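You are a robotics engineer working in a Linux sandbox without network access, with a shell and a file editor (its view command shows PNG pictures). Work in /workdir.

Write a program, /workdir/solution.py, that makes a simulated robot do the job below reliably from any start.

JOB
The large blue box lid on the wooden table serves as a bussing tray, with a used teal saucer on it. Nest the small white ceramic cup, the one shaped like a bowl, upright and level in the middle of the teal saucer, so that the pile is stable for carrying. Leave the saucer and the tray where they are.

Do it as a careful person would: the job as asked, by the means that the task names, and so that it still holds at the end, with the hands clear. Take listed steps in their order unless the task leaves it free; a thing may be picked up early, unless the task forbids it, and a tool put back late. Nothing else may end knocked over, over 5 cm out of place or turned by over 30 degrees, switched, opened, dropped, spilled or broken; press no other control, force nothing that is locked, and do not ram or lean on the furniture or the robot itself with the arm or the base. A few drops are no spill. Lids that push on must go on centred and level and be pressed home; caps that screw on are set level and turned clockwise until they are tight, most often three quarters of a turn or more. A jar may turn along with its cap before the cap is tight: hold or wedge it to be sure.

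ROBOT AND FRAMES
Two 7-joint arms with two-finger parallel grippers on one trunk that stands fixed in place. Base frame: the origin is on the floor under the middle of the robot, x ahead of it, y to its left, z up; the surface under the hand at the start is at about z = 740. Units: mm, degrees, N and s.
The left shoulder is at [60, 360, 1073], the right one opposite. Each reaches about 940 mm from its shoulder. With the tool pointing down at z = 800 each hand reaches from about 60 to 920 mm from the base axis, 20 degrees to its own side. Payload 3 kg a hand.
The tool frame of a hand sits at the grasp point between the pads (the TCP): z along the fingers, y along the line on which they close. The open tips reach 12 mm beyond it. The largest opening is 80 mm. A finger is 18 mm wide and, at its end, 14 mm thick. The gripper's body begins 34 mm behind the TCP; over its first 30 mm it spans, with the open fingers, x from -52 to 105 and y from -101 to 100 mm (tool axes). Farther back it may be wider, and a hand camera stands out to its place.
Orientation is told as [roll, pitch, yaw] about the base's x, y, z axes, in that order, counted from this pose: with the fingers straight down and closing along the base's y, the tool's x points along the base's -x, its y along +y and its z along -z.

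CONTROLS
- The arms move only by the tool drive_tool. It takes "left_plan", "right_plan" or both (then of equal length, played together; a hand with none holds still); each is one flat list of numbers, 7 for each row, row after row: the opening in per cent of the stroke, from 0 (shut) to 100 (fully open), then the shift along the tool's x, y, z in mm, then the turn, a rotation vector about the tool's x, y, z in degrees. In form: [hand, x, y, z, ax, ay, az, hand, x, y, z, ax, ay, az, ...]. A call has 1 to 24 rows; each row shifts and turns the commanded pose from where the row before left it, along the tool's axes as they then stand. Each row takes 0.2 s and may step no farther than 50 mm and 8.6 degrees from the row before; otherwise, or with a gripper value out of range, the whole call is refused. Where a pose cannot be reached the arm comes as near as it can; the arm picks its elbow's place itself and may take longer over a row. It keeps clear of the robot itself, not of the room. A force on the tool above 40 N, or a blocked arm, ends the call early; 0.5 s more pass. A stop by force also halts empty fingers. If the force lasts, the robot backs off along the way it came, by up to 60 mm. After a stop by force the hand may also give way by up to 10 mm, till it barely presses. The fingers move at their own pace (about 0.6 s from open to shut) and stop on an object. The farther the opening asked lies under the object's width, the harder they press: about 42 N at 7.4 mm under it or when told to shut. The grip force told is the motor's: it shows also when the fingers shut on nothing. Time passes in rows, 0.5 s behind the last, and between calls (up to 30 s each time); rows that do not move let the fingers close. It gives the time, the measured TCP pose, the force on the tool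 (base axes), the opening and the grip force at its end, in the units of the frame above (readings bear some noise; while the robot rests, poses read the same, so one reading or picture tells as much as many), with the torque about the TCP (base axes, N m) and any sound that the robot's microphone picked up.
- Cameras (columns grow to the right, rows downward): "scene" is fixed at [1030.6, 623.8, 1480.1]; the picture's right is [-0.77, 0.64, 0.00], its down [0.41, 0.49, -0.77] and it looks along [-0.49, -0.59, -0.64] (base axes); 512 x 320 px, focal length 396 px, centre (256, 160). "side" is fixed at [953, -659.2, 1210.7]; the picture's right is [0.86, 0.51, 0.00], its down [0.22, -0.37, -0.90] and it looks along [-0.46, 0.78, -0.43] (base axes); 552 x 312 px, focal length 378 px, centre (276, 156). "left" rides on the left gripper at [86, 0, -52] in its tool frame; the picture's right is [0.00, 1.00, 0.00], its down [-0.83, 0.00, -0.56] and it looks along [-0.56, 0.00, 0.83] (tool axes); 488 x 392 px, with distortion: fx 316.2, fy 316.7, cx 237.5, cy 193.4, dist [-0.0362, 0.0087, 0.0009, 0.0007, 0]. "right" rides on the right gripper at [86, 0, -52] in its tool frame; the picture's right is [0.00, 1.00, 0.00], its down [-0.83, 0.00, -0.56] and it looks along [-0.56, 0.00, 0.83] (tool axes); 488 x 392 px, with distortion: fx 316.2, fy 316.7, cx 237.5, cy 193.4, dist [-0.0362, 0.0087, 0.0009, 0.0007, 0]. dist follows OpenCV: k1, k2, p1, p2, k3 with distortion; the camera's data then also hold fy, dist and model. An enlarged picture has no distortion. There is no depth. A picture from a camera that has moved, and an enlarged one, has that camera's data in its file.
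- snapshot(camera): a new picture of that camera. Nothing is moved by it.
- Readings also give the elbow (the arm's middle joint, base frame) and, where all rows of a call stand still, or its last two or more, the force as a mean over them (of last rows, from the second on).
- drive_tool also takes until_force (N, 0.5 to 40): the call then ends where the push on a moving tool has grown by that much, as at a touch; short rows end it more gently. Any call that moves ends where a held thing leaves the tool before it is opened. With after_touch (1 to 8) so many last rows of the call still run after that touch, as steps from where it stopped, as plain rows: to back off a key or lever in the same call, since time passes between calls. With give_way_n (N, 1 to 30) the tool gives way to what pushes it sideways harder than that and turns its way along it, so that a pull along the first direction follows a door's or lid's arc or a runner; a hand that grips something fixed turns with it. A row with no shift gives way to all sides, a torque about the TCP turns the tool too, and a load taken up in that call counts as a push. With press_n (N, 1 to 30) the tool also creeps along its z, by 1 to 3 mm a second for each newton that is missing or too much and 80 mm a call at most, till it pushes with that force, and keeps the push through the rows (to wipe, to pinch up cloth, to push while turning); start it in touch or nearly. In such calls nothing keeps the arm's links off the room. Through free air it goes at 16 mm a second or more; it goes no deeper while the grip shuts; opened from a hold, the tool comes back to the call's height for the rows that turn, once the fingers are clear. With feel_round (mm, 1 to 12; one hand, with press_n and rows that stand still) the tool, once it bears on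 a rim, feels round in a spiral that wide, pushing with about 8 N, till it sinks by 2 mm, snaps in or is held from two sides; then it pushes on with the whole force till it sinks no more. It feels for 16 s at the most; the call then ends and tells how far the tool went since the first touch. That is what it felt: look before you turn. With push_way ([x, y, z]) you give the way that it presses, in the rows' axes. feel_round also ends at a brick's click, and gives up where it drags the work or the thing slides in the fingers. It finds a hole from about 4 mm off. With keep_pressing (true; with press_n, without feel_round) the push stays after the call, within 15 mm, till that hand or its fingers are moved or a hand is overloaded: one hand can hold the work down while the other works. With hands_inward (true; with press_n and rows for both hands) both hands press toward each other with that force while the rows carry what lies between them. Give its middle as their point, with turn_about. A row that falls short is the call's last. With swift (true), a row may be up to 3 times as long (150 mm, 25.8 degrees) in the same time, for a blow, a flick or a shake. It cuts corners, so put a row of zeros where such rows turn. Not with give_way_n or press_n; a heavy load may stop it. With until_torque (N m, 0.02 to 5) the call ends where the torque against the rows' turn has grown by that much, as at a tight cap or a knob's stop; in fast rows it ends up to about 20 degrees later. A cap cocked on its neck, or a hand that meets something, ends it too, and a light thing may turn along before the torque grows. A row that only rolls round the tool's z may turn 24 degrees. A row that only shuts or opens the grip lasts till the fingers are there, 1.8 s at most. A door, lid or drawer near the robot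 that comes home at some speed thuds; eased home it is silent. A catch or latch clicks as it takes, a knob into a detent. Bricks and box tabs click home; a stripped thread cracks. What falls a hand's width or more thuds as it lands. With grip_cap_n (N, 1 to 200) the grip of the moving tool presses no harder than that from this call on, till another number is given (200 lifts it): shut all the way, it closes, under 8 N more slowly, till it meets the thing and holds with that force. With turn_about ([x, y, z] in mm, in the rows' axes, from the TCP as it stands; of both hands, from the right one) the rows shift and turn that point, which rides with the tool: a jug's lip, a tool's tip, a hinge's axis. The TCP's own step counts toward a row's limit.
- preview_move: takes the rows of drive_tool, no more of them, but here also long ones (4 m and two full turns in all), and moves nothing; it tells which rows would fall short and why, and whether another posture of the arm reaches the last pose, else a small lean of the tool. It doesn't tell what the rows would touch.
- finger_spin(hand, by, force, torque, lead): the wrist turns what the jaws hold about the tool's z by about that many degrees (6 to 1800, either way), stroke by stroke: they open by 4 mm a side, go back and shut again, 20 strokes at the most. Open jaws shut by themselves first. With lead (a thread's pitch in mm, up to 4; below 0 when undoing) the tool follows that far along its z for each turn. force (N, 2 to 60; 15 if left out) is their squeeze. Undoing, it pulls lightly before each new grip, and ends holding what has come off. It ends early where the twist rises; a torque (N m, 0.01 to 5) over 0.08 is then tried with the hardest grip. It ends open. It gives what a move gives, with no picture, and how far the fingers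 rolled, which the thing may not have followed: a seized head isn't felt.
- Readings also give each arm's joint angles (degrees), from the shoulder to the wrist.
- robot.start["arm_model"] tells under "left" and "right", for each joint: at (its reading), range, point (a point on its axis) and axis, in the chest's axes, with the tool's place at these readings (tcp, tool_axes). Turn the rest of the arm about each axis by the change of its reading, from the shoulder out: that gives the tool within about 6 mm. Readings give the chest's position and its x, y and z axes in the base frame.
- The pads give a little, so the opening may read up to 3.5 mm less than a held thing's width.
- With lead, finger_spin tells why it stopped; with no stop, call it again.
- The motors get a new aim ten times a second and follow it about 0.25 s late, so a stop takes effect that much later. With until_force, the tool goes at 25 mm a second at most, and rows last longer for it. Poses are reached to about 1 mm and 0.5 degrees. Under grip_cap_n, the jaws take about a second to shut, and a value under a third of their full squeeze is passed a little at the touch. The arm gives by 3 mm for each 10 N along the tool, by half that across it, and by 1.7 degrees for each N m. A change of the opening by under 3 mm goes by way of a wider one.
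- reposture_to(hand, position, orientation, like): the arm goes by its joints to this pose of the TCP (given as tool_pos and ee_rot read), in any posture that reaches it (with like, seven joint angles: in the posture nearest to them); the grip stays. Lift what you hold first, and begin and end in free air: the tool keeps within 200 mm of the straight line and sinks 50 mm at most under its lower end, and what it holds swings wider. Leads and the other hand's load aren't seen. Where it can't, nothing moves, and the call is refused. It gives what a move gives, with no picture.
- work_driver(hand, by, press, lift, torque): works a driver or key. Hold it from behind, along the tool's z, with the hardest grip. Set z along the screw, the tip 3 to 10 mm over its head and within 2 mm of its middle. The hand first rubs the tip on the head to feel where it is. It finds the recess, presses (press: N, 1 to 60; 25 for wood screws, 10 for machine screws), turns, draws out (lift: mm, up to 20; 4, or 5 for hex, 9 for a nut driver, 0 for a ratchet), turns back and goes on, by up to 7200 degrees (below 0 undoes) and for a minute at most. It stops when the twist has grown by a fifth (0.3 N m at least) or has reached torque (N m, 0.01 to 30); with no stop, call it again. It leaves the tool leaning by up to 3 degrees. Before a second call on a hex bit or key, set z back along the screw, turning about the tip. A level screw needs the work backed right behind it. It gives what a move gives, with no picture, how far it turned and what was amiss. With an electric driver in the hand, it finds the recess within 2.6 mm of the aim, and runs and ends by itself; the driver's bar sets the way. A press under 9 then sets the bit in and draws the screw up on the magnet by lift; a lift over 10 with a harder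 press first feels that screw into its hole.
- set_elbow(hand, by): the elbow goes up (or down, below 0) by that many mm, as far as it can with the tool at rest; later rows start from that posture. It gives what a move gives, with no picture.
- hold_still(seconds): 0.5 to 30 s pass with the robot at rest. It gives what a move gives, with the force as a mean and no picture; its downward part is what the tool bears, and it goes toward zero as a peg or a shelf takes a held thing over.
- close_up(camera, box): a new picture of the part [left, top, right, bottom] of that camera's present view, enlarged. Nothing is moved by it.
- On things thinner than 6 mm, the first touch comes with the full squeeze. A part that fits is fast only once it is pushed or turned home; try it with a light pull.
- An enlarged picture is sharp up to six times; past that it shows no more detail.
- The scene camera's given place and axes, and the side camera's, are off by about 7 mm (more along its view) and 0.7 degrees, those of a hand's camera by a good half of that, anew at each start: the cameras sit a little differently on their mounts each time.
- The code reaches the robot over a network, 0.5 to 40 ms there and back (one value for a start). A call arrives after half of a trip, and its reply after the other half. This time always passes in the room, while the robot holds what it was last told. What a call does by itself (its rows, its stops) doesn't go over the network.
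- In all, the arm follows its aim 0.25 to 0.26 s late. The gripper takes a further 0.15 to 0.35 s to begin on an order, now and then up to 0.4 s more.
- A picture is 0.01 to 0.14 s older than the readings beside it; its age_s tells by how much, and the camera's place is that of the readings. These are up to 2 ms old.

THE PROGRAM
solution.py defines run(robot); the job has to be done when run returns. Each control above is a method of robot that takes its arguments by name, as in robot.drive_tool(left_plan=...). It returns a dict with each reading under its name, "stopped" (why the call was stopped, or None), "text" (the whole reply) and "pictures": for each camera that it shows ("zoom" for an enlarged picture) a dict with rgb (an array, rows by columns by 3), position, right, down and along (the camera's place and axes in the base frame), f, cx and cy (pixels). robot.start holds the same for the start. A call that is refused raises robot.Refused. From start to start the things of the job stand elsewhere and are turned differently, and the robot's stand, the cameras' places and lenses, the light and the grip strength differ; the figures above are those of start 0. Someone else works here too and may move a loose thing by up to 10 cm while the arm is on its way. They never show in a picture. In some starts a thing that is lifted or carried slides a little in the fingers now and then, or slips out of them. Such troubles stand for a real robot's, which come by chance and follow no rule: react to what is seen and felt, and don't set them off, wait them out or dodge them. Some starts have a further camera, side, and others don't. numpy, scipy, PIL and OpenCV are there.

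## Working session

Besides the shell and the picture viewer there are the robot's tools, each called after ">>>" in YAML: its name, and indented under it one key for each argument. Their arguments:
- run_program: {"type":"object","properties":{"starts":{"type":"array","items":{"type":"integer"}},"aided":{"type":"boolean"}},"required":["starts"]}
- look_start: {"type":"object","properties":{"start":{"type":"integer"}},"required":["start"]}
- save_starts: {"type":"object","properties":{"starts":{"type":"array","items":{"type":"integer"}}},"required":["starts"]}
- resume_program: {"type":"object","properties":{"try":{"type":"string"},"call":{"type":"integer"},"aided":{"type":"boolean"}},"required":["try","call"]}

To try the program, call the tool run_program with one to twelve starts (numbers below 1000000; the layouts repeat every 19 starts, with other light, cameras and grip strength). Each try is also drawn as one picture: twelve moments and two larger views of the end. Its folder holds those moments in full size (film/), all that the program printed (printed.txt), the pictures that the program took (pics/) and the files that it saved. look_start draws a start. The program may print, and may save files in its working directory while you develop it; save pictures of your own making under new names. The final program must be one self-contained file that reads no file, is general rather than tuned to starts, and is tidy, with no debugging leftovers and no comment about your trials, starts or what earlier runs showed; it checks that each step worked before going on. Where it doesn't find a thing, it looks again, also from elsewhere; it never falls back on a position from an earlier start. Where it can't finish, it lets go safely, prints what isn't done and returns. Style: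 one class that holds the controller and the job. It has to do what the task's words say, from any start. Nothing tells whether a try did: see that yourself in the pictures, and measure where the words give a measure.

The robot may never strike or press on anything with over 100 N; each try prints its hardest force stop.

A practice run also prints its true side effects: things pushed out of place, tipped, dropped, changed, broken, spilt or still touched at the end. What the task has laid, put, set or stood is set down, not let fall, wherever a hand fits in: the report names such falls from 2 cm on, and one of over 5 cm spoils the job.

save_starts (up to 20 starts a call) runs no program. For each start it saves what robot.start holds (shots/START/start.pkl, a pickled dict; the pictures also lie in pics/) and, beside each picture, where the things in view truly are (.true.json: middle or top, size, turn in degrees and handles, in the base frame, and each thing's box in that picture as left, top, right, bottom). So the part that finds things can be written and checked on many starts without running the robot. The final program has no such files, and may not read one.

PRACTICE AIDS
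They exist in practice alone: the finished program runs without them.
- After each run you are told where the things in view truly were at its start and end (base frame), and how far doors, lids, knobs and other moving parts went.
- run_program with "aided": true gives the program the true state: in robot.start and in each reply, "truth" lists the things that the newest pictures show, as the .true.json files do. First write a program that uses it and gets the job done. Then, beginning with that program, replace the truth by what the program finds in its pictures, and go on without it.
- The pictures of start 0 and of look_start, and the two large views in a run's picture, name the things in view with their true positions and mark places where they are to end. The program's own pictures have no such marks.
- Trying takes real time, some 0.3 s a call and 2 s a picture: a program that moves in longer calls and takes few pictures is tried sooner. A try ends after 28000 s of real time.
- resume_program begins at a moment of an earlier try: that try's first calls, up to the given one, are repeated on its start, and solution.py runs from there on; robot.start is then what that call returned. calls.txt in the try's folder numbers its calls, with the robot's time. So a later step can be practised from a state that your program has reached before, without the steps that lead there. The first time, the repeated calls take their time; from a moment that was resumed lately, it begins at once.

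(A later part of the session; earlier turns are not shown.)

```bash
cd /workdir; ls -R runs/002_start16; cut -c1-900 runs/002_start16/printed.txt | head -40; cat runs/002_start16/calls.txt
```

```text
runs/002_start16:
calls.txt
film
film.png
pics
printed.txt
solution.py

runs/002_start16/film:
00_0s.png
01_0s.png
02_0s.png
03_0s.png
04_0s.png
05_0s.png
06_3s.png
07_3s.png
08_3s.png
09_3s.png
10_3s.png
11_3s.png

runs/002_start16/pics:
000_left.json
000_left.png
000_right.json
000_right.png
000_scene.json
000_scene.png
000_side.json
000_side.png
001_zoom.json
001_zoom.png
002_zoom.json
002_zoom.png
003_zoom.json
003_zoom.png
004_zoom.json
004_zoom.png
008_left.json
008_left.png
/workdir/runs/002_start16
dict_keys(['stopped', 'text', 't', 'left_tool_pos', 'left_ee_rot', 'left_ft_force', 'left_wrist_torque', 'left_width', 'left_grip_force', 'left_joint angles', 'left_elbow', 'right_tool_pos', 'right_ee_rot', 'right_ft_force', 'right_wrist_torque', 'right_width', 'right_grip_force', 'right_joint angles', 'right_elbow', 'chest position', 'chest axes', 'truth', 'pictures', 'arm_model'])
[{'name': 'dip dish', 'centre': [730.0, 76.0, 765.0], 'size': [110.0, 107.0, 50.0], 'yaw': 100.0, 'tilt': 0, 'foot_top_z': [740.0, 790.0]}, {'name': 'trinket dish', 'centre': [800.0, -250.0, 789.0], 'size': [110.0, 107.0, 27.0], 'yaw': -90.0, 'tilt': 0, 'foot_top_z': [775.0, 802.0]}]
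4.66 times; it has an f, cx and cy of its own dict_keys(['stopped', 'text', '4.66 times; it has an f, cx and cy of its own', 'truth', 'pictures']) {'zoom': {'position': array([ 515.4,  673.6, 1076.6]), 'right': array([-0.987, -0.161,  0.   ]), 'down': array([-0.0334,  0.2046, -0.9783]), 'along': array([ 0.1575, -0.9655, -0.2073]), 'f': 1995.9, 'cx': 618.3, 'cy': -358.6, 'age_s': 0.106, 'rgb': (312, 552, 3)}}
3.62 times; it has an f, cx and cy of its own dict_keys(['stopped', 'text', '3.62 times; it has an f, cx and cy of its own', 'truth', 'pictures']) {'zoom': {'position': array([ 482. ,  131. , 1120.1]), 'right': array([-1.e-03,  1.e+00, -4.e-04]), 'down': array([0.8272, 0.0011, 0.562 ]), 'along': array([ 5.620e-01,  2.000e-04, -8.272e-01]), 'f': 1146.1, 'cx': 395.4, 'cy': 168.2, 'age_s': 0.116, 'rgb': (392, 488, 3)}}
{'stopped': None, 'text': 'left hand would fall short: row 1 (row 1: the arm is stretched; short by 186.0 mm and 0.0 degrees; no clear posture reaches the last pose from here)', 'left hand would fall short': 'row 1 (row 1: the arm is stretched; short by 186.0 mm and 0.0 degrees; no clear posture reaches the last pose from here)', 'truth': [{'name': 'dip dish', 'centre': [730.0, 76.0, 765.0], 'size': [110.0, 107.0, 50.0], 'yaw': 100.0, 'tilt': 0, 'foot_top_z': [740.0, 790.0]}, {'name': 'trinket dish', 'centre': [800.0, -250.0, 789.0], 'size': [110.0, 107.0, 27.0], 'yaw': -90.0, 'tilt': 0, 'foot_top_z': [775.0, 802.0]}], 'pictures': {}}
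{'stopped': None, 'text': 'every row is in reach', 'every row is in reach': '', 'truth': [{'name': 'dip dish', 'centre': [730.0, 76.0, 765.0], 'size': [110.0, 107.0, 50.0], 'yaw': 100.0, 'tilt': 0, 'foot_top_z': [740.0, 790.0]}, {'name': 'trinket dish', 'centre': [800.0, -250.0, 789.0], 'size': [110.0, 107.0, 27.0], 'yaw': -90.0, 'tilt': 0, 'foot_top_z': [775.0, 802.0]}], 'pictures': {}}
{'stopped': None, 'text': "t: 1.6\nleft_tool_pos: [629.5, 131.1, 1038.6]\nleft_ee_rot: [0.0, 0.1, 0.0]\nleft_ft_force: [-0.1, -0.3, 0.3]\nleft_wrist_torque: [-0.03, 0.01, 0.0]\nleft_width: 79.9\nleft_grip_force: 0.0\nleft_joint angles: [17.4, 12.9, 4.9, 106.5, -1.2, 60.7, 22.7]\nleft_elbow: [202.3, 306.6, 1366.0]\nright_tool_pos: [443.4, -273.0, 1040.9]\nright_ee_rot: [0.0, 0.0, 0.0]\nright_ft_force: [0.4, 0.6, 0.6]\nright_wrist_torque: [0.02, -0.01, -0.03]\nright_width: 79.9\nright_grip_force: 0.2\nright_joint angles: [6.8, -25.3, 5.8, 149.1, 3.0, 56.1, 10.4]\nright_elbow: [-2.5, -360.3, 1395.5]\nleft joints allow a turn about the tool's z of: [240.0, -100.0]\nchest position: [0.3, -0.3, 1073.0]\nchest axes: [[1.0, 0.0, -0.0001], [0.0, 1.0, 0.0], [0.0001, 0.0, 1.0]]", 't': 1.6, 'left_tool_pos': [629.5, 131.1, 1038.6], 'left_ee_rot': [0.0, 0.1, 0.0], 'left_ft_force': [-0.1, -0.3, 0.3], '
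{'stopped': None, 'text': 'taken', 'taken': '', 'truth': [{'name': 'dip dish', 'centre': [730.0, 76.0, 765.0], 'size': [110.0, 107.0, 50.0], 'yaw': 100.0, 'tilt': 0, 'foot_top_z': [740.0, 790.0]}, {'name': 'trinket dish', 'centre': [800.0, -250.0, 789.0], 'size': [110.0, 107.0, 27.0], 'yaw': -90.0, 'tilt': 0, 'foot_top_z': [775.0, 802.0]}, {'name': 'cream candle key', 'centre': [949.0, 220.0, 760.0], 'handles': [[948.0, 220.0, 760.0]], 'moves': 'slides', 'axis': [1.0, 0.0, 0.0], 'now': -0.0, 'shut_open': [0.0, 2.0]}, {'name': 'flameless candle', 'centre': [980.0, 220.0, 791.0], 'size': [62.0, 62.0, 102.0], 'yaw': -90.0, 'tilt': 0, 'foot_top_z': [740.0, 842.0]}]} ['left']
{'stopped': None, 'text': 't: 2.6\nleft_tool_pos: [629.2, 130.9, 1038.8]\nleft_ee_rot: [0.0, 0.0, 0.0]\nleft_ft_force: [0.1, 0.1, -0.3]\nleft_mean force: [-0.07, -0.11, 0.12]\nleft_wrist_torque: [0.0, 0.0, 0.0]\nleft_width: 79.9\nleft_grip_force: 0.0\nleft_joint angles: [17.4, 12.9, 4.9, 106.6, -1.3, 60.6, 22.7]\nleft_elbow: [202.3, 306.6, 1366.0]\nright_tool_pos: [443.2, -273.0, 1041.0]\nright_ee_rot: [0.0, 0.0, 0.0]\nright_ft_force: [-0.1, -0.3, 0.0]\nright_mean force: [-0.17, -0.25, 0.17]\nright_wrist_torque: [0.01, 0.0, 0.0]\nright_width: 79.9\nright_grip_force: 0.1\nright_joint angles: [6.8, -25.3, 5.8, 149.1, 3.0, 56.1, 10.4]\nright_elbow: [-2.5, -360.3, 1395.5]\nchest position: [0.1, -0.3, 1073.0]\nchest axes: [[1.0, 0.0, 0.0], [0.0, 1.0, 0.0], [0.0, 0.0, 1.0]]', 't': 2.6, 'left_tool_pos': [629.2, 130.9, 1038.8], 'left_ee_rot': [0.0, 0.0, 0.0], 'left_ft_force': [0.1, 0.1, -0.3], '
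1 0.1 s close_up
2 0.1 s close_up
3 0.1 s close_up
4 0.2 s close_up
5 0.2 s preview_move
6 0.3 s preview_move
7 1.6 s drive_tool
8 1.6 s snapshot
9 2.6 s hold_still
```

```bash
cd /workdir; cat > m.py <<'E'
import sys,numpy as np
from PIL import Image, ImageDraw
# m.py out cols files...
out=sys.argv[1]; cols=int(sys.argv[2]); fs=sys.argv[3:]
ims=[Image.open(f).convert('RGB') for f in fs]
w=max(i.width for i in ims); h=max(i.height for i in ims)
rows=(len(ims)+cols-1)//cols
M=Image.new('RGB',(w*cols,h*rows))
for k,i in enumerate(ims):
    M.paste(i,((k%cols)*w,(k//cols)*h)); ImageDraw.Draw(M).text(((k%cols)*w+3,(k//cols)*h+3),fs[k].split('/')[-1],fill=(255,255,0))
M.save(out)
E
python m.py /tmp/a.png 2 runs/002_start16/pics/00[1-4]_zoom.png
```

```text
(no output)
```

View /tmp/a.png

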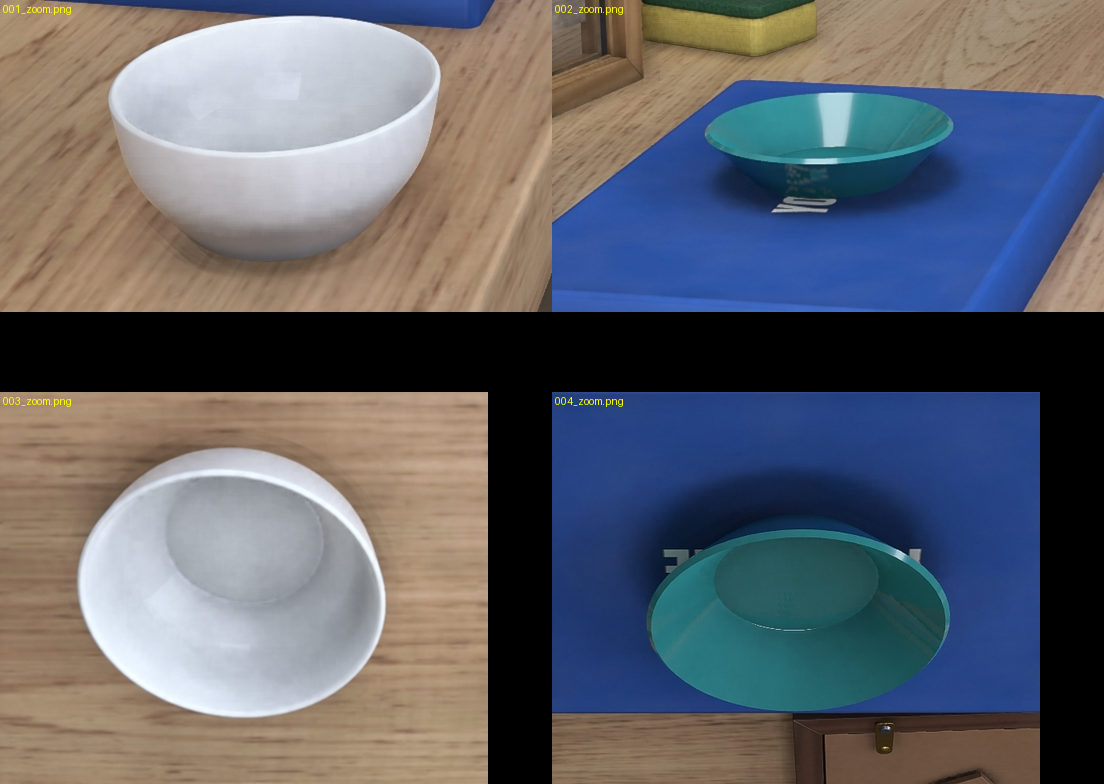

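```bash
cd /workdir; cat > prof.py <<'E'
import json,numpy as np,cv2
from PIL import Image
from scipy.optimize import least_squares
def load(p):
    c=json.load(open(p+'.json')); c={k:np.array(v) if isinstance(v,list) else v for k,v in c.items()}; c['rgb']=np.array(Image.open(p+'.png').convert('RGB')); return c
def proj(c,P):
    d=P-c['position']; z=d@c['along']; return np.stack([c['cx']+c['f']*(d@c['right'])/z,c['cy']+c['f']*(d@c['down'])/z],-1)
def draw(c,ctr,prof,S=2,sh=(0,0)):
    im=cv2.resize(c['rgb'],None,fx=S,fy=S,interpolation=cv2.INTER_CUBIC)
    a=np.linspace(0,2*np.pi,90)
    for r,z in prof:
        P=np.stack([ctr[0]+r*np.cos(a),ctr[1]+r*np.sin(a),np.full_like(a,z)],-1)
        for u in (proj(c,P)+sh)*S: cv2.circle(im,(int(u[0]),int(u[1])),1,(255,0,0),-1)
    return im
if __name__=='__main__':
    d='runs/002_start16/pics/'
    c=load(d+'001_zoom')
    a=np.linspace(0,2*np.pi,90)
    P=np.stack([730+54.3*np.cos(a),76+54.3*np.sin(a),np.full_like(a,789.)],-1); u=proj(c,P); print(u.min(0),u.max(0))
    sh=np.array([275,87])-(u.min(0)+u.max(0))/2
    print(sh)
    A=draw(c,(730,76),[(54.3,789),(52.5,780),(49,770),(44,760),(36,750),(28,740)],sh=sh)
    c=load(d+'002_zoom')
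    P=np.stack([800+54.3*np.cos(a),-250+54.3*np.sin(a),np.full_like(a,801.)],-1); u=proj(c,P); print(u.min(0),u.max(0))
    sh=np.array([277.5,128])-(u.min(0)+u.max(0))/2
    B=draw(c,(800,-250),[(54.3,801),(32,776)],sh=sh)
    Image.fromarray(np.vstack([A,B])).save('/tmp/a.png')
E
python prof.py
```

```text
[107.51591317  29.43929487] [436.4565879  168.97579167]
[  3.01374947 -12.20754327]
[152.03271779 101.51049875] [398.02961163 169.24201382]
```

View /tmp/a.png

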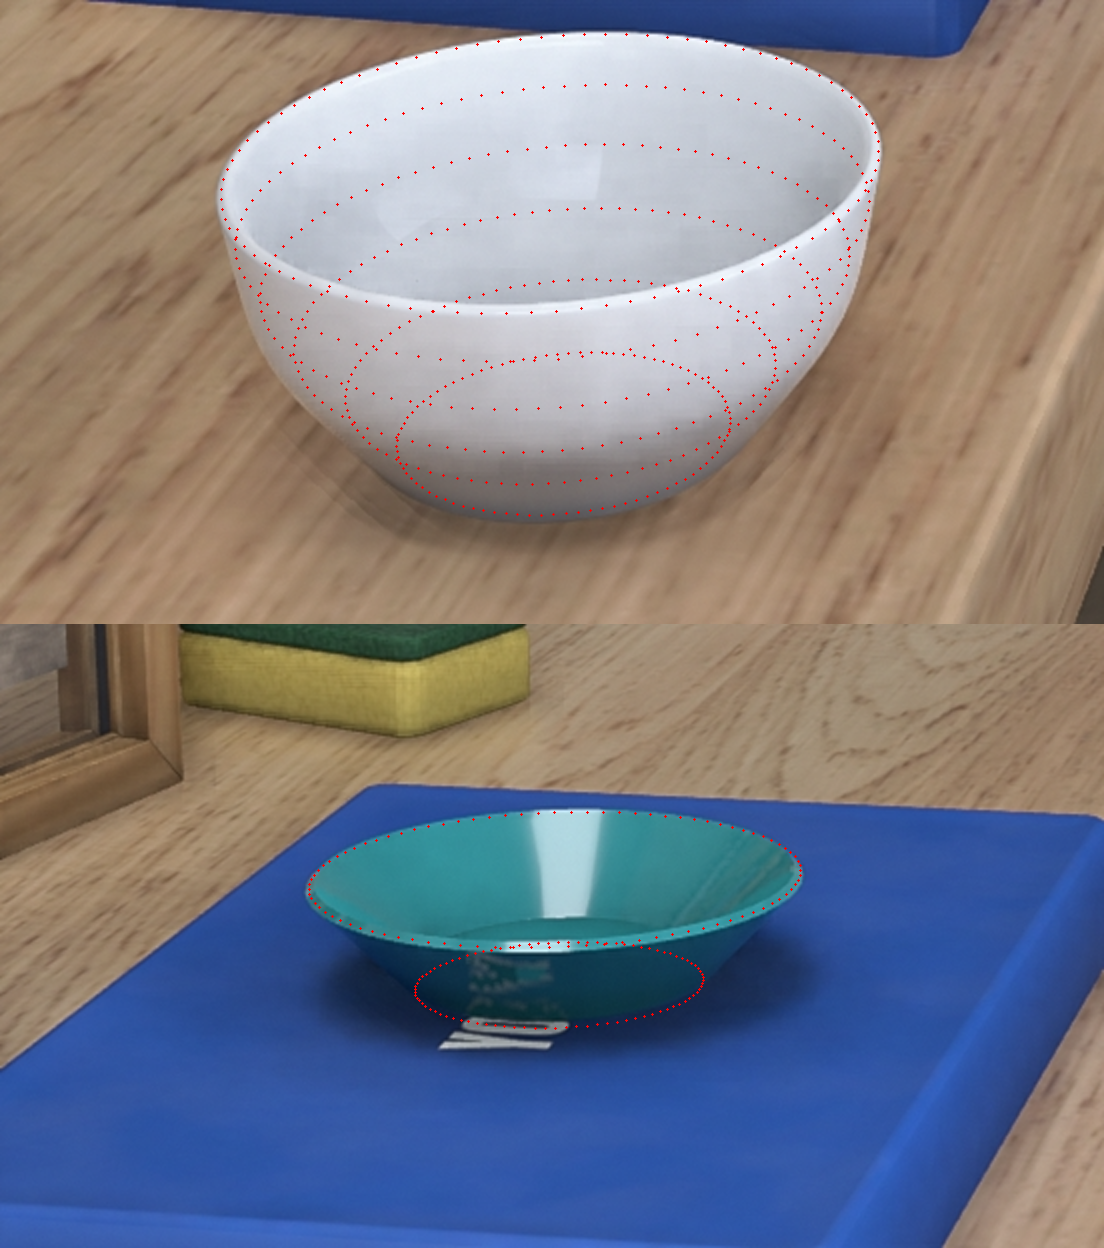

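```bash
cd /workdir; cat > lib.py <<'E'
import numpy as np
from scipy.spatial.transform import Rotation as Rot
R0=np.diag([-1.,1,-1])
UP=np.array([0,0,1.])
SH={'left':np.array([60,360,1073.]),'right':np.array([60,-360,1073.])}
class Base:
    def __init__(s,robot):
        s.r=robot; s.st=dict(robot.start); s.open={'left':100,'right':100}
    def pose(s,h):
        return np.array(s.st[h+'_tool_pos']), Rot.from_euler('xyz',s.st[h+'_ee_rot'],degrees=True).as_matrix()@R0
    def rows(s,h,p,R,op,step=45,turn=8):
        p0,Ra=s.pose(h); rv=Rot.from_matrix(Ra.T@R).as_rotvec()
        n=int(max(1,np.ceil(np.linalg.norm(p-p0)/step),np.ceil(np.degrees(np.linalg.norm(rv))/turn)))
        out=[]
        for i in range(n):
            Ri=Ra@Rot.from_rotvec(rv*i/n).as_matrix()
            out.append([op,*(Ri.T@(p-p0)/n),*np.degrees(rv/n)])
        return out
    def drive(s,h,rows,**kw):
        for i in range(0,len(rows),24):
            r=s.r.drive_tool(**{h+'_plan':[float(x) for q in rows[i:i+24] for x in q]},**kw); s.st.update(r)
            if r['stopped']: print('STOP',r['stopped']); break
        return r
    def move(s,h,p,R=None,op=None,step=45,**kw):
        if R is None: R=s.pose(h)[1]
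        if op is not None: s.open[h]=op
        r=s.drive(h,s.rows(h,np.array(p,float),R,s.open[h],step),**kw)
        q,Q=s.pose(h)
        print(h,'to',np.round(p,1),'err',np.round(q-p,1),np.round(np.degrees(Rot.from_matrix(Q@R.T).as_rotvec()),1),'F',s.st[h+'_ft_force'],s.st[h+'_wrist_torque'],'w',s.st[h+'_width'],s.st[h+'_grip_force'],'j',s.st[h+'_joint angles'],'t',s.st['t'])
        return r
    def grip(s,h,op,**kw):
        s.open[h]=op
        r=s.drive(h,[[op,0,0,0,0,0,0]]*3,**kw)
        print(h,'grip',op,s.st[h+'_tool_pos'],'F',s.st[h+'_ft_force'],s.st.get(h+'_mean force'),s.st[h+'_wrist_torque'],'w',s.st[h+'_width'],s.st[h+'_grip_force'])
    def truth(s,tag=''):
        r=s.r.snapshot(camera='scene')
        T={t['name']:t for t in r['truth']}
        print('  TRUTH',tag,[(k,T[k]['centre'],T[k]['yaw'],T[k]['tilt'],T[k]['foot_top_z']) for k in ('dip dish','trinket dish') if k in T])
        return T
def grasp(h,c,az,lean=14,depth=9,rad=51.3):
    n=np.array([np.cos(az),np.sin(az),0]); b=np.radians(lean)
    z=-np.cos(b)*UP-np.sin(b)*n; y=(np.cos(b)*n-np.sin(b)*UP)*(-1 if h=='left' else 1)
    return np.array(c)+rad*n-depth*UP, np.column_stack([np.cross(y,z),y,z])
E
cat lib.py > solution.py; cat >> solution.py <<'E'
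def run(robot):
    b=Base(robot); T=b.truth()
    c=np.array(T['dip dish']['centre'])+[0,0,25]; sc=np.array(T['trinket dish']['centre'])
    h='right'
    b.move('left',[450,400,1050])
    d=SH[h]-c; az=np.arctan2(d[1],d[0])
    for lean,depth,rad in [(14,9,51.3),(8,9,51.3),(20,9,51.3),(14,5,52),(18,13,50.3)]:
        print('--- lean',lean,depth)
        p,R=grasp(h,c,az,lean,depth,rad)
        b.move(h,p-60*R[:,2],R,op=40)
        b.move(h,p,R,step=15)
        b.truth('pre')
        b.grip(h,0)
        b.truth('gripped')
        b.move(h,p+20*UP,R,step=10)
        r=robot.hold_still(seconds=2); print(r[h+'_mean force'],r[h+'_wrist_torque'])
        b.truth('lifted'); robot.snapshot(camera=h)
        b.move(h,p-5*UP,R,step=5,until_force=3)
        b.grip(h,40)
        b.move(h,p-60*R[:,2],R,op=40)
        T=b.truth('after'); c=np.array(T['dip dish']['centre'])+[0,0,25]
E
```

```text
(no output)
```

>>> run_program:
  starts: [16]
  aided: true

```text
start 16: the program ran to its end; ended at 66 s after 67 calls; force stops 0; side effects: none; picture: runs/003_start16/film.png
truly, at the start (base frame, mm): dip dish middle [730.0, 76.0, 765.0], turned 100.0 degrees; trinket dish middle [800.0, -250.0, 789.0], turned -90.0 degrees
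truly, at the end (base frame, mm): dip dish middle [738.0, 78.0, 765.0], turned 98.0 degrees; trinket dish middle [800.0, -250.0, 789.0], turned -90.0 degrees; box lid middle [800.0, -250.0, 758.0], turned -90.0 degrees; cream candle key middle [949.0, 220.0, 760.0], slid to -0.0 (shut 0.0, open 2.0); autumn print middle [1020.0, 50.0, 741.0]; flameless candle middle [980.0, 220.0, 791.0], turned -90.0 degrees; top turn clip middle [950.0, -206.0, 757.0], turned to 0.0 degrees (shut 0.0, open 90.0); right turn clip middle [1040.0, -85.0, 757.0], turned to 0.0 degrees (shut 0.0, open 90.0); green candle key middle [970.0, 330.0, 760.0], slid to -0.0 (shut 0.0, open 2.0); forest picture middle [1045.0, -156.0, 753.0], turned -87.0 degrees; walnut frame middle [1044.0, -156.0, 748.0], turned -87.0 degrees; left framing table drawer middle [1003.0, 208.0, 611.0], slid to 0.0 (shut 0.0, open 685.0); walnut frame easel leg middle [1064.0, -135.0, 758.0], turned to -0.0 degrees (shut 0.0, open 32.0); flameless candle middle [1000.0, 330.0, 806.0], turned -90.0 degrees
truly, parts that move: cream candle key slides from 0 (shut) to 2 (open) mm: -0 at the start, -0 to -0 on the way, -0 at the end; top turn clip turns from 0 (shut) to 90 (open) degrees: 0 at the start, 0 to 0 on the way, 0 at the end; right turn clip turns from 0 (shut) to 90 (open) degrees: 0 at the start, 0 to 0 on the way, 0 at the end; green candle key slides from 0 (shut) to 2 (open) mm: -0 at the start, -0 to -0 on the way, -0 at the end; left framing table drawer slides from 0 (shut) to 685 (open) mm: 0 at the start, 0 to 0 on the way, 0 at the end; walnut frame easel leg turns from 0 (shut) to 32 (open) degrees: -0 at the start, -0 to -0 on the way, -0 at the end
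e now lies on the row's line, as far along as the tool got
right to [689.4  46.6 780. ] err [0.8 0.2 5.1] [ 0.  -0.6 -0.2] F [0.0, -0.3, -0.5] [-0.04, -0.01, -0.05] w 2.6 23.7 j [17.8, 54.3, 17.4, 86.0, -27.1, 28.8, -74.1] t 50.8
right grip 40 [690.2, 46.8, 785.1] F [0.1, 0.0, -0.4] [-0.04, 0.02, 0.02] [0.0, -0.02, -0.02] w 31.8 0.1
right to [677.2  38.7 843.2] err [ 0.3 -0.2 -0.3] [0.2 0.1 0.3] F [-0.2, 0.2, -0.5] [0.04, 0.01, 0.0] w 31.8 0.1 j [14.7, 45.8, 20.5, 92.7, -25.3, 31.6, -75.5] t 53.3
  TRUTH after [('dip dish', [735.0, 76.0, 765.0], 97.0, 0, [740.0, 790.0]), ('trinket dish', [800.0, -250.0, 789.0], -90.0, 0, [775.0, 802.0])]
--- lean 18 13
right to [677.3  38.5 834.1] err [ 0.3 -0.7  0.5] [-0.2  0.1 -0.3] F [0.8, 0.5, 0.5] [0.01, 0.0, 0.01] w 31.8 0.2 j [15.7, 45.7, 18.4, 95.3, -27.5, 25.0, -72.6] t 54.1
right to [692.8  48.6 777. ] err [-1.3  0.8  0. ] [ 0.1 -0.1  0.3] F [-0.6, -0.3, 0.0] [0.0, -0.05, 0.02] w 31.8 0.1 j [18.1, 55.1, 16.3, 87.3, -28.9, 23.1, -72.7] t 55.6
  TRUTH pre [('dip dish', [735.0, 76.0, 765.0], 97.0, 0, [740.0, 790.0]), ('trinket dish', [800.0, -250.0, 789.0], -90.0, 0, [775.0, 802.0])]
right grip 0 [691.7, 49.6, 776.2] F [0.3, 0.3, 0.6] [0.08, -0.08, -0.04] [-0.06, 0.07, 0.03] w 7.7 23.9
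  TRUTH gripped [('dip dish', [736.0, 77.0, 768.0], 98.0, 4, [738.0, 798.0]), ('trinket dish', [800.0, -250.0, 789.0], -90.0, 0, [775.0, 802.0])]
right to [692.8  48.6 797. ] err [ 0.5 -0.1  1.3] [ 0.1 -0.1 -0.3] F [-0.1, -0.8, -1.1] [-0.05, 0.04, 0.0] w 7.8 24.2 j [17.5, 52.6, 17.0, 88.4, -28.3, 24.4, -72.6] t 58.7
[0.12, 0.06, -1.7] [-0.05, 0.06, -0.02]
  TRUTH lifted [('dip dish', [738.0, 76.0, 790.0], 97.0, 4, [760.0, 820.0]), ('trinket dish', [800.0, -250.0, 789.0], -90.0, 0, [775.0, 802.0])]
STOP stopped in row 6 (right hand): the force on the tool changed by as much as was asked; the commanded pose now lies on the row's line, as far along as the tool got
right to [692.8  48.6 772. ] err [0.2 0.7 2.7] [ 0.1 -0.1  0.2] F [-0.4, -0.6, 0.1] [0.0, 0.03, 0.0] w 7.8 24.1 j [18.0, 55.5, 16.4, 86.8, -28.9, 23.0, -72.8] t 63.3
right grip 40 [693.3, 48.2, 774.7] F [0.1, 0.2, 0.0] [0.08, 0.07, 0.11] [0.04, -0.02, 0.03] w 32.0 0.0
right to [677.3  38.5 834.1] err [-1.   0.9  1. ] [ 0.1 -0.1 -0.3] F [0.5, -0.5, 0.3] [-0.03, -0.02, 0.0] w 32.0 0.0 j [15.6, 45.7, 18.6, 95.4, -27.9, 24.7, -72.2] t 65.9
  TRUTH after [('dip dish', [738.0, 78.0, 765.0], 98.0, 0, [740.0, 790.0]), ('trinket dish', [800.0, -250.0, 789.0], -90.0, 0, [775.0, 802.0])]
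```

```bash
cd /workdir; grep -v '^right to\|STOP' runs/003_start16/printed.txt | sed "s/, ('trinket.*//" | cut -c1-200; python m.py /tmp/a.png 3 runs/003_start16/pics/0[1-9]*_right.png runs/003_start16/film/05*
```

```text
  TRUTH  [('dip dish', [730.0, 76.0, 765.0], 100.0, 0, [740.0, 790.0])
left to [ 450  400 1050] err [ 0.1  1.1 -0.1] [-0.1 -0.1 -0. ] F [-0.3, -0.3, 0.8] [-0.03, -0.01, 0.0] w 79.9 0.0 j [4.6, -26.3, -10.2, 148.3, -5.2, 57.7, -1.8] t 2.2
--- lean 14 9
  TRUTH pre [('dip dish', [730.0, 76.0, 765.0], 100.0, 0, [740.0, 790.0])
right grip 0 [686.6, 48.5, 780.5] F [0.9, -0.5, 1.2] [0.56, 0.01, 1.02] [0.01, -0.06, -0.03] w 2.6 23.4
  TRUTH gripped [('dip dish', [731.0, 75.0, 766.0], 98.0, 3, [738.0, 795.0])
[0.0, 0.01, -1.53] [-0.04, 0.08, -0.04]
  TRUTH lifted [('dip dish', [731.0, 75.0, 786.0], 98.0, 2, [758.0, 814.0])
right grip 40 [687.4, 48.6, 780.7] F [0.2, -0.1, 0.0] [0.16, -0.04, -0.29] [-0.03, 0.03, 0.01] w 32.0 0.0
  TRUTH after [('dip dish', [732.0, 75.0, 765.0], 98.0, 0, [740.0, 790.0])
--- lean 8 9
  TRUTH pre [('dip dish', [732.0, 75.0, 765.0], 98.0, 0, [740.0, 790.0])
right grip 0 [690.6, 47.1, 784.6] F [0.1, 0.0, 2.9] [0.2, 0.22, 2.47] [0.21, -0.3, -0.04] w 2.8 24.1
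  TRUTH gripped [('dip dish', [732.0, 75.0, 766.0], 97.0, 2, [739.0, 793.0])
[0.15, -0.05, -1.36] [-0.05, 0.07, 0.02]
  TRUTH lifted [('dip dish', [729.0, 74.0, 778.0], 97.0, 4, [747.0, 808.0])
right grip 40 [688.5, 46.7, 787.5] F [0.6, -1.2, -0.7] [0.07, -0.15, -0.21] [0.03, 0.01, 0.01] w 31.6 0.0
  TRUTH after [('dip dish', [728.0, 73.0, 765.0], 97.0, 0, [740.0, 790.0])
--- lean 20 9
  TRUTH pre [('dip dish', [728.0, 73.0, 765.0], 97.0, 0, [740.0, 790.0])
right grip 0 [684.9, 45.9, 780.7] F [-0.3, 0.2, -0.3] [0.1, -0.07, 0.1] [-0.05, 0.08, 0.01] w 2.8 23.3
  TRUTH gripped [('dip dish', [729.0, 74.0, 771.0], 98.0, 8, [736.0, 806.0])
[0.14, -0.11, -1.37] [-0.01, 0.07, 0.0]
  TRUTH lifted [('dip dish', [730.0, 74.0, 792.0], 98.0, 9, [757.0, 828.0])
right grip 40 [685.3, 44.6, 778.6] F [-0.2, -0.6, 0.2] [0.1, -0.03, 0.03] [0.0, -0.02, -0.03] w 31.7 0.0
  TRUTH after [('dip dish', [733.0, 75.0, 765.0], 98.0, 0, [740.0, 790.0])
--- lean 14 5
  TRUTH pre [('dip dish', [733.0, 75.0, 765.0], 98.0, 0, [740.0, 790.0])
right grip 0 [689.2, 46.0, 785.2] F [0.2, 0.4, 0.0] [-0.09, -0.02, 0.06] [-0.01, 0.1, 0.02] w 2.6 24.1
  TRUTH gripped [('dip dish', [733.0, 75.0, 766.0], 97.0, 2, [738.0, 794.0])
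[0.06, 0.03, -1.29] [-0.07, 0.06, 0.02]
  TRUTH lifted [('dip dish', [733.0, 76.0, 786.0], 97.0, 2, [759.0, 814.0])
right grip 40 [690.2, 46.8, 785.1] F [0.1, 0.0, -0.4] [-0.04, 0.02, 0.02] [0.0, -0.02, -0.02] w 31.8 0.1
  TRUTH after [('dip dish', [735.0, 76.0, 765.0], 97.0, 0, [740.0, 790.0])
--- lean 18 13
  TRUTH pre [('dip dish', [735.0, 76.0, 765.0], 97.0, 0, [740.0, 790.0])
right grip 0 [691.7, 49.6, 776.2] F [0.3, 0.3, 0.6] [0.08, -0.08, -0.04] [-0.06, 0.07, 0.03] w 7.7 23.9
  TRUTH gripped [('dip dish', [736.0, 77.0, 768.0], 98.0, 4, [738.0, 798.0])
[0.12, 0.06, -1.7] [-0.05, 0.06, -0.02]
  TRUTH lifted [('dip dish', [738.0, 76.0, 790.0], 97.0, 4, [760.0, 820.0])
right grip 40 [693.3, 48.2, 774.7] F [0.1, 0.2, 0.0] [0.08, 0.07, 0.11] [0.04, -0.02, 0.03] w 32.0 0.0
  TRUTH after [('dip dish', [738.0, 78.0, 765.0], 98.0, 0, [740.0, 790.0])
```

View /tmp/a.png

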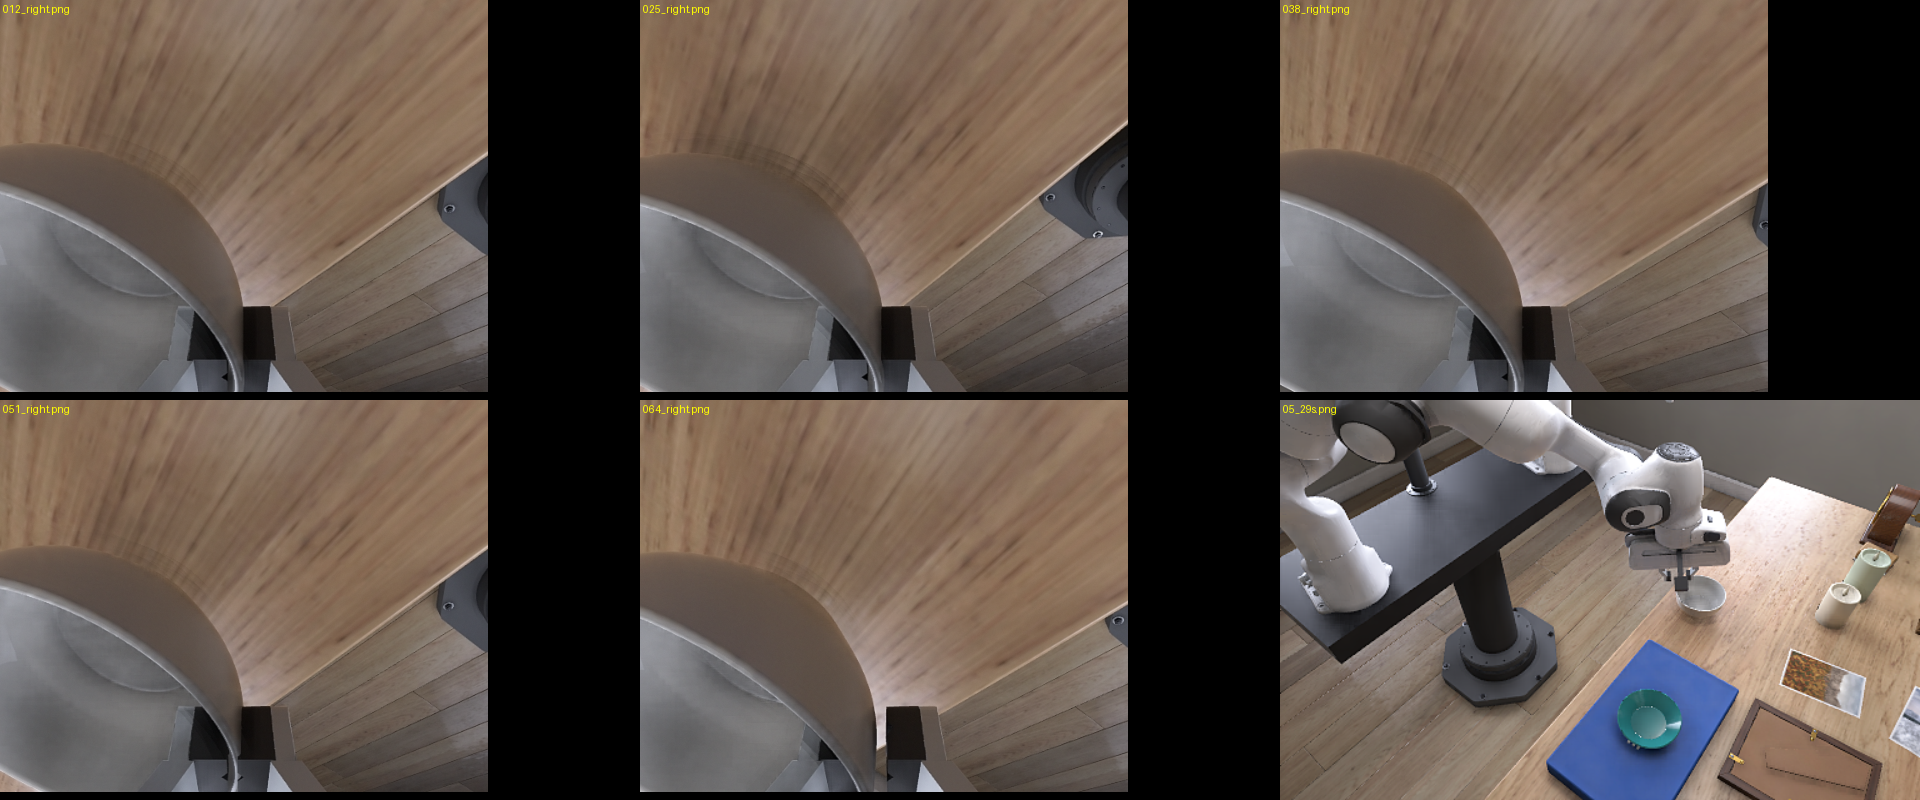

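```bash
cd /workdir; cat lib.py > solution.py; cat >> solution.py <<'E'
def run(robot):
    b=Base(robot); T=b.truth()
    c=np.array(T['dip dish']['centre'])+[0,0,25]; sc=np.array(T['trinket dish']['centre'])
    h='right'
    b.move('left',[450,400,1050])
    for k,(daz,off) in enumerate([(0,(0,0)),(15,(4,0)),(30,(0,4)),(-15,(-8,0)),(-30,(0,-8)),(7,(0,13)),(22,(13,0))]):
        d=SH[h]-c; az=np.arctan2(d[1],d[0])+np.radians(daz)
        print('--- daz',daz,'off',off)
        p,R=grasp(h,c,az,12,7,51.6)
        b.move(h,p+70*UP,R,op=40)
        b.move(h,p-20*R[:,2],R)
        b.move(h,p,R,step=10)
        b.grip(h,0)
        b.truth('gripped')
        g=np.array([sc[0]+off[0],sc[1]+off[1],829.])
        q=p+g-c
        b.move(h,[p[0],p[1],q[2]+35],R,step=15)
        b.move(h,q+35*UP,R,step=25)
        b.move(h,q+14*UP,R,step=10)
        b.truth('hover'); robot.snapshot(camera=h)
        b.move(h,q-8*UP,R,step=3,until_force=3)
        b.truth('down')
        b.grip(h,25)
        b.move(h,b.pose(h)[0]-60*R[:,2],R,op=25,step=15)
        T=b.truth('after'); c=np.array(T['dip dish']['centre'])+[0,0,25]; sc=np.array(T['trinket dish']['centre'])
E
```

```text
(no output)
```

>>> run_program:
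  starts: [8]
  aided: true

```text
start 8: the program ran to its end; ended at 113 s after 109 calls; force stops 0; side effects: none; picture: runs/004_start8/film.png
truly, at the start (base frame, mm): dip dish middle [738.0, 61.0, 765.0], turned -143.0 degrees; trinket dish middle [700.0, -200.0, 789.0], turned -90.0 degrees; box lid middle [700.0, -200.0, 758.0], turned -90.0 degrees; top rail middle [930.0, -400.0, 957.0], turned 78.0 degrees; glazed beach photo middle [930.0, -400.0, 853.0], turned 78.0 degrees; cream candle key middle [849.0, 270.0, 760.0], slid to -0.0 (shut 0.0, open 2.0); floating frame middle [930.0, -400.0, 854.0], turned 78.0 degrees; flameless candle middle [880.0, 270.0, 791.0], turned -90.0 degrees; top turn clip middle [850.0, -156.0, 757.0], turned to 0.0 degrees (shut 0.0, open 90.0); flameless candle middle [900.0, 380.0, 806.0], turned -90.0 degrees
truly, at the end (base frame, mm): dip dish middle [698.0, -199.0, 806.0], turned -139.0 degrees; trinket dish middle [698.0, -199.0, 789.0], turned -89.0 degrees; box lid middle [700.0, -200.0, 758.0], turned -90.0 degrees; top turn clip middle [850.0, -156.0, 757.0], turned to 0.0 degrees (shut 0.0, open 90.0); glazed beach photo middle [930.0, -400.0, 853.0], turned 78.0 degrees; floating frame middle [930.0, -400.0, 854.0], turned 78.0 degrees; top rail middle [930.0, -400.0, 957.0], turned 78.0 degrees; left turn clip middle [948.0, -178.0, 757.0], turned to 0.0 degrees (shut 0.0, open 90.0); forest picture middle [945.0, -106.0, 753.0], turned -87.0 degrees; walnut frame middle [944.0, -106.0, 748.0], turned -87.0 degrees; walnut frame easel leg middle [964.0, -85.0, 758.0], turned to -0.0 degrees (shut 0.0, open 32.0); right turn clip middle [940.0, -34.0, 757.0], turned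 to 0.0 degrees (shut 0.0, open 90.0)
truly, parts that move: cream candle key slides from 0 (shut) to 2 (open) mm: -0 at the start, -0 to -0 on the way, -0 at the end; top turn clip turns from 0 (shut) to 90 (open) degrees: 0 at the start, 0 to 0 on the way, 0 at the end; right turn clip turns from 0 (shut) to 90 (open) degrees: 0 at the start, 0 to 0 on the way, 0 at the end; walnut frame easel leg turns from 0 (shut) to 32 (open) degrees: -0 at the start, -0 to -0 on the way, -0 at the end; left turn clip turns from 0 (shut) to 90 (open) degrees: 0 at the start, 0 to 0 on the way, 0 at the end; left framing table drawer slides from 0 (shut) to 685 (open) mm: 0 at the start, 0 to 0 on the way, 0 at the end; bottom turn clip turns from 0 (shut) to 90 (open) degrees: 0 at the start, 0 to 0 on the way, 0 at the end; green candle key slides from 0 (shut) to 2 (open) mm: -0 at the start, -0 to -0 on the way, -0 at the end
1.0]), ('trinket dish', [695.0, -201.0, 789.0], -92.0, 0, [775.0, 802.0])]
--- daz 22 off (13, 0)
right to [ 653.3 -231.4  894. ] err [-0.2 -0.3 -0.6] [0.4 0.1 0.1] F [0.5, 0.0, 0.0] [0.05, 0.02, -0.04] w 31.6 0.1 j [-22.2, 24.5, 33.2, 122.9, -15.7, 26.4, -105.3] t 102.2
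right to [ 649.9 -233.8  843.6] err [-0.8  0.6 -0.3] [0.  0.1 0.1] F [-0.7, -0.3, 0.1] [0.01, -0.01, 0.01] w 31.6 0.0 j [-18.2, 29.9, 28.0, 122.9, -21.1, 21.1, -101.7] t 103.1
right to [ 653.3 -231.4  824. ] err [ 0.9 -0.   0.6] [-0.2 -0.1  0.1] F [-1.0, 0.1, 0.5] [-0.05, -0.03, 0.0] w 31.6 0.1 j [-16.0, 32.8, 25.6, 121.4, -23.1, 19.4, -100.3] t 104.0
right grip 0 [653.9, -231.9, 824.3] F [0.5, -0.3, 0.4] [-0.31, -0.19, 0.06] [-0.02, 0.03, -0.04] w 4.6 25.6
  TRUTH gripped [('dip dish', [696.0, -202.0, 806.0], -147.0, 0, [781.0, 832.0]), ('trinket dish', [695.0, -202.0, 789.0], -92.0, 0, [775.0, 802.0])]
right to [ 653.3 -231.4  857. ] err [-0.3 -0.3  0.7] [-0.4 -0.  -0.4] F [0.0, -1.0, -1.0] [-0.05, 0.05, -0.01] w 4.6 26.0 j [-18.5, 28.5, 28.9, 122.5, -20.3, 22.8, -101.5] t 106.7
right to [ 666.3 -231.4  857. ] err [-0.3  0.3  0. ] [0.1 0.1 0.1] F [0.0, -0.2, -0.7] [-0.05, 0.05, 0.01] w 4.6 25.8 j [-18.5, 30.4, 29.0, 119.6, -20.3, 24.0, -102.6] t 107.4
right to [ 666.3 -231.4  836. ] err [ 1.4  0.7 -0.5] [ 0.1 -0.2  0.1] F [-0.2, -0.2, 0.0] [-0.02, 0.03, 0.01] w 4.6 25.7 j [-16.8, 33.1, 27.0, 118.8, -22.1, 21.9, -101.4] t 108.5
  TRUTH hover [('dip dish', [709.0, -201.0, 818.0], -147.0, 1, [792.0, 843.0]), ('trinket dish', [697.0, -202.0, 791.0], -92.0, 4, [773.0, 809.0])]
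STOP stopped in row 3 (right hand): the force on the tool changed by as much as was asked; the commanded pose now lies on the row's line, as far along as the tool got
right to [ 666.3 -231.4  814. ] err [ 0.3  0.9 17.8] [ 0.1 -0.2  0.1] F [-0.3, -0.6, -0.6] [-0.01, 0.07, 0.03] w 4.6 25.9 j [-16.6, 33.5, 26.6, 118.9, -22.3, 21.4, -101.2] t 109.7
  TRUTH down [('dip dish', [708.0, -200.0, 814.0], -147.0, 1, [788.0, 840.0]), ('trinket dish', [699.0, -202.0, 793.0], -91.0, 10, [769.0, 817.0])]
right grip 25 [666.5, -230.6, 831.8] F [-0.2, 0.2, -0.7] [-0.52, -0.52, -0.23] [-0.03, 0.0, -0.04] w 19.9 0.5
right to [ 656.4 -237.9  890.5] err [ 1.1 -0.5 -0.2] [ 0.2  0.3 -0.4] F [-0.8, 0.1, -0.1] [-0.03, -0.02, 0.02] w 19.8 0.1 j [-22.5, 25.3, 32.8, 122.0, -16.6, 26.7, -104.9] t 112.7
  TRUTH after [('dip dish', [698.0, -199.0, 806.0], -139.0, 0, [781.0, 831.0]), ('trinket dish', [698.0, -199.0, 789.0], -89.0, 0, [775.0, 802.0])]
```

```bash
cd /workdir; grep -v '^right to\|STOP' runs/004_start8/printed.txt | sed "s/'dip dish', //; s/'trinket dish', //; s/\.0//g" | cut -c1-150; grep -A1 STOP runs/004_start8/printed.txt | grep right\ to | cut -c1-130
```

```text
  TRUTH  [([738, 61, 765], -143, 0, [740, 790]), ([700, -200, 789], -90, 0, [775, 802])]
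left to [ 450  400 1050] err [ 0.   2.9 -2.1] [-0.2 -0.1 -0.1] F [1, 0.2, 0.8] [03, 01, 0] w 80.1 0.1 j [2.8, -26.2, -8.8, 148.6, -4.3, 57.2, -2.9] t 
--- daz 0 off (0, 0)
right grip 0 [694, 34, 783.8] F [0.7, -1, -0.2] [05, 06, -01] [0, 01, 0] w 0 17.9
  TRUTH gripped [([743, 147, 765], -141, 0, [740, 790]), ([700, -200, 789], -90, 0, [775, 802])]
  TRUTH hover [([743, 147, 765], -141, 0, [740, 790]), ([700, -200, 789], -90, 0, [775, 802])]
  TRUTH down [([743, 147, 765], -141, 0, [740, 790]), ([700, -200, 789], -90, 0, [775, 802])]
right grip 25 [655.6, -226.5, 815.2] F [0.3, 0.5, 0.3] [-0.21, -0.13, -07] [0, 04, 0] w 19.9 0.1
  TRUTH after [([743, 147, 765], -141, 0, [740, 790]), ([700, -200, 789], -90, 0, [775, 802])]
--- daz 15 off (4, 0)
right grip 0 [709.7, 105.9, 783.5] F [-0.2, -0.1, 0.5] [06, 0.14, -05] [0, 01, -04] w 2.7 26.1
  TRUTH gripped [([742, 146, 765], -141, 0, [740, 791]), ([700, -200, 789], -90, 0, [775, 802])]
  TRUTH hover [([698, 108, 765], -156, 0, [740, 790]), ([700, -200, 789], -90, 0, [775, 802])]
  TRUTH down [([698, 108, 765], -156, 0, [740, 790]), ([700, -200, 789], -90, 1, [774, 804])]
right grip 25 [673.2, -241.4, 813.6] F [0, -0.2, 0.2] [-0.32, 07, 0.7] [-01, -04, 03] w 20 0
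  TRUTH after [([698, 108, 765], -156, 0, [740, 790]), ([700, -200, 789], -89, 0, [775, 802])]
--- daz 30 off (0, 4)
right grip 0 [678.5, 59.7, 781.5] F [0.1, 0.4, -0.9] [0.52, 0.22, 04] [02, -02, 02] w 3.5 26
  TRUTH gripped [([698, 107, 765], -156, 0, [740, 791]), ([700, -200, 789], -89, 0, [775, 802])]
  TRUTH hover [([677, 57, 765], -146, 0, [740, 790]), ([700, -200, 789], -89, 0, [775, 802])]
  TRUTH down [([677, 57, 765], -146, 0, [740, 790]), ([700, -200, 789], -89, 0, [775, 803])]
right grip 25 [679.2, -242.4, 815.5] F [0.9, 0.1, -0.3] [-0.17, -04, 0.13] [01, 01, -01] w 20.1 0.1
  TRUTH after [([677, 57, 765], -146, 0, [740, 790]), ([700, -200, 789], -89, 0, [775, 802])]
--- daz -15 off (-8, 0)
right grip 0 [629.6, 38.9, 783.2] F [0.2, -0.3, -0.5] [-0.22, -0.22, -0.12] [-04, 03, -05] w 2.8 26
  TRUTH gripped [([678, 55, 765], -148, 1, [739, 791]), ([700, -200, 789], -89, 0, [775, 802])]
  TRUTH hover [([692, -201, 820], -148, 1, [794, 845]), ([700, -200, 789], -89, 0, [775, 802])]
  TRUTH down [([692, -201, 812], -148, 1, [786, 837]), ([697, -201, 789], -90, 0, [775, 802])]
right grip 25 [643.7, -217.7, 829] F [0.2, -0.5, 0.1] [0.1, 0.16, -0.18] [-04, 02, 01] w 19.6 0
  TRUTH after [([697, -201, 806], -148, 0, [781, 831]), ([697, -201, 789], -90, 0, [775, 802])]
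--- daz -30 off (0, -8)
right grip 0 [648.4, -186.7, 822.8] F [1, -0.8, 0] [0.5, 0.35, 03] [-02, -04, 07] w 4.5 26.2
  TRUTH gripped [([697, -201, 806], -149, 0, [781, 832]), ([697, -201, 789], -90, 0, [775, 803])]
  TRUTH hover [([695, -208, 819], -149, 1, [793, 845]), ([697, -201, 789], -90, 0, [775, 802])]
  TRUTH down [([697, -208, 811], -148, 1, [785, 837]), ([697, -203, 789], -90, 0, [775, 803])]
right grip 25 [647.6, -194.7, 827.7] F [0.5, 0, 0.3] [02, 0.26, 0.17] [0, 01, 0] w 19.5 0
  TRUTH after [([697, -203, 806], -149, 0, [781, 831]), ([697, -203, 789], -91, 0, [775, 802])]
--- daz 7 off (0, 13)
right grip 0 [648.3, -221.7, 824.2] F [-0.6, -0.3, 0.1] [-09, 0.23, 0.29] [-02, -02, 02] w 2.8 26.2
  TRUTH gripped [([695, -202, 806], -146, 0, [781, 832]), ([695, -202, 789], -91, 0, [775, 802])]
  TRUTH hover [([697, -188, 818], -146, 1, [793, 844]), ([695, -201, 790], -91, 4, [772, 808])]
  TRUTH down [([696, -189, 814], -147, 1, [788, 840]), ([695, -198, 793], -91, 10, [769, 817])]
right grip 25 [649.2, -208.9, 831.6] F [1.1, 0.7, 0.2] [0.1, -08, -02] [01, 01, -02] w 19.7 0
  TRUTH after [([695, -201, 806], -146, 0, [781, 831]), ([695, -201, 789], -92, 0, [775, 802])]
--- daz 22 off (13, 0)
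right grip 0 [653.9, -231.9, 824.3] F [0.5, -0.3, 0.4] [-0.31, -0.19, 06] [-02, 03, -04] w 4.6 25.6
  TRUTH gripped [([696, -202, 806], -147, 0, [781, 832]), ([695, -202, 789], -92, 0, [775, 802])]
  TRUTH hover [([709, -201, 818], -147, 1, [792, 843]), ([697, -202, 791], -92, 4, [773, 809])]
  TRUTH down [([708, -200, 814], -147, 1, [788, 840]), ([699, -202, 793], -91, 10, [769, 817])]
right grip 25 [666.5, -230.6, 831.8] F [-0.2, 0.2, -0.7] [-0.52, -0.52, -0.23] [-03, 0, -04] w 19.9 0.5
  TRUTH after [([698, -199, 806], -139, 0, [781, 831]), ([698, -199, 789], -89, 0, [775, 802])]
right to [ 671.9 -240.4  857. ] err [ 3.810e+01  3.044e+02 -1.000e-01] [ 0.1 -0.3 -0.2] F [1.1, -1.6, 0.9] [0.1, 0.05, 0.04] w 0.0
right to [ 679.2 -243.2  857. ] err [ -1.  299.4  -0.8] [-0.2  0.1 -0.4] F [0.2, -1.9, -0.3] [0.14, 0.09, 0.03] w 0.0 20.3 j [6.7,
right to [ 679.2 -243.2  814. ] err [-0.   0.8  1.5] [-0.1  0.1 -0.2] F [0.3, 0.1, 0.7] [0.04, 0.0, -0.01] w 0.0 20.2 j [-26.8, 41
right to [ 643.2 -216.8  814. ] err [ 0.4 -0.7 15.1] [ 0.  -0.1  0. ] F [1.2, 0.6, -1.2] [-0.05, 0.03, 0.01] w 2.8 26.0 j [-8.5, 2
right to [ 647.4 -194.8  814. ] err [ 0.2  0.1 13.6] [ 0.  -0.2  0.6] F [0.2, -0.1, 0.1] [-0.04, 0.0, 0.08] w 4.5 26.2 j [5.1, 29.
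right to [ 648.8 -208.4  814. ] err [ 0.4 -0.4 17.6] [-0.2 -0.1 -0.2] F [-0.8, -0.8, -0.1] [0.0, 0.0, -0.04] w 2.8 25.6 j [-8.0, 3
right to [ 666.3 -231.4  814. ] err [ 0.3  0.9 17.8] [ 0.1 -0.2  0.1] F [-0.3, -0.6, -0.6] [-0.01, 0.07, 0.03] w 4.6 25.9 j [-16.6
```

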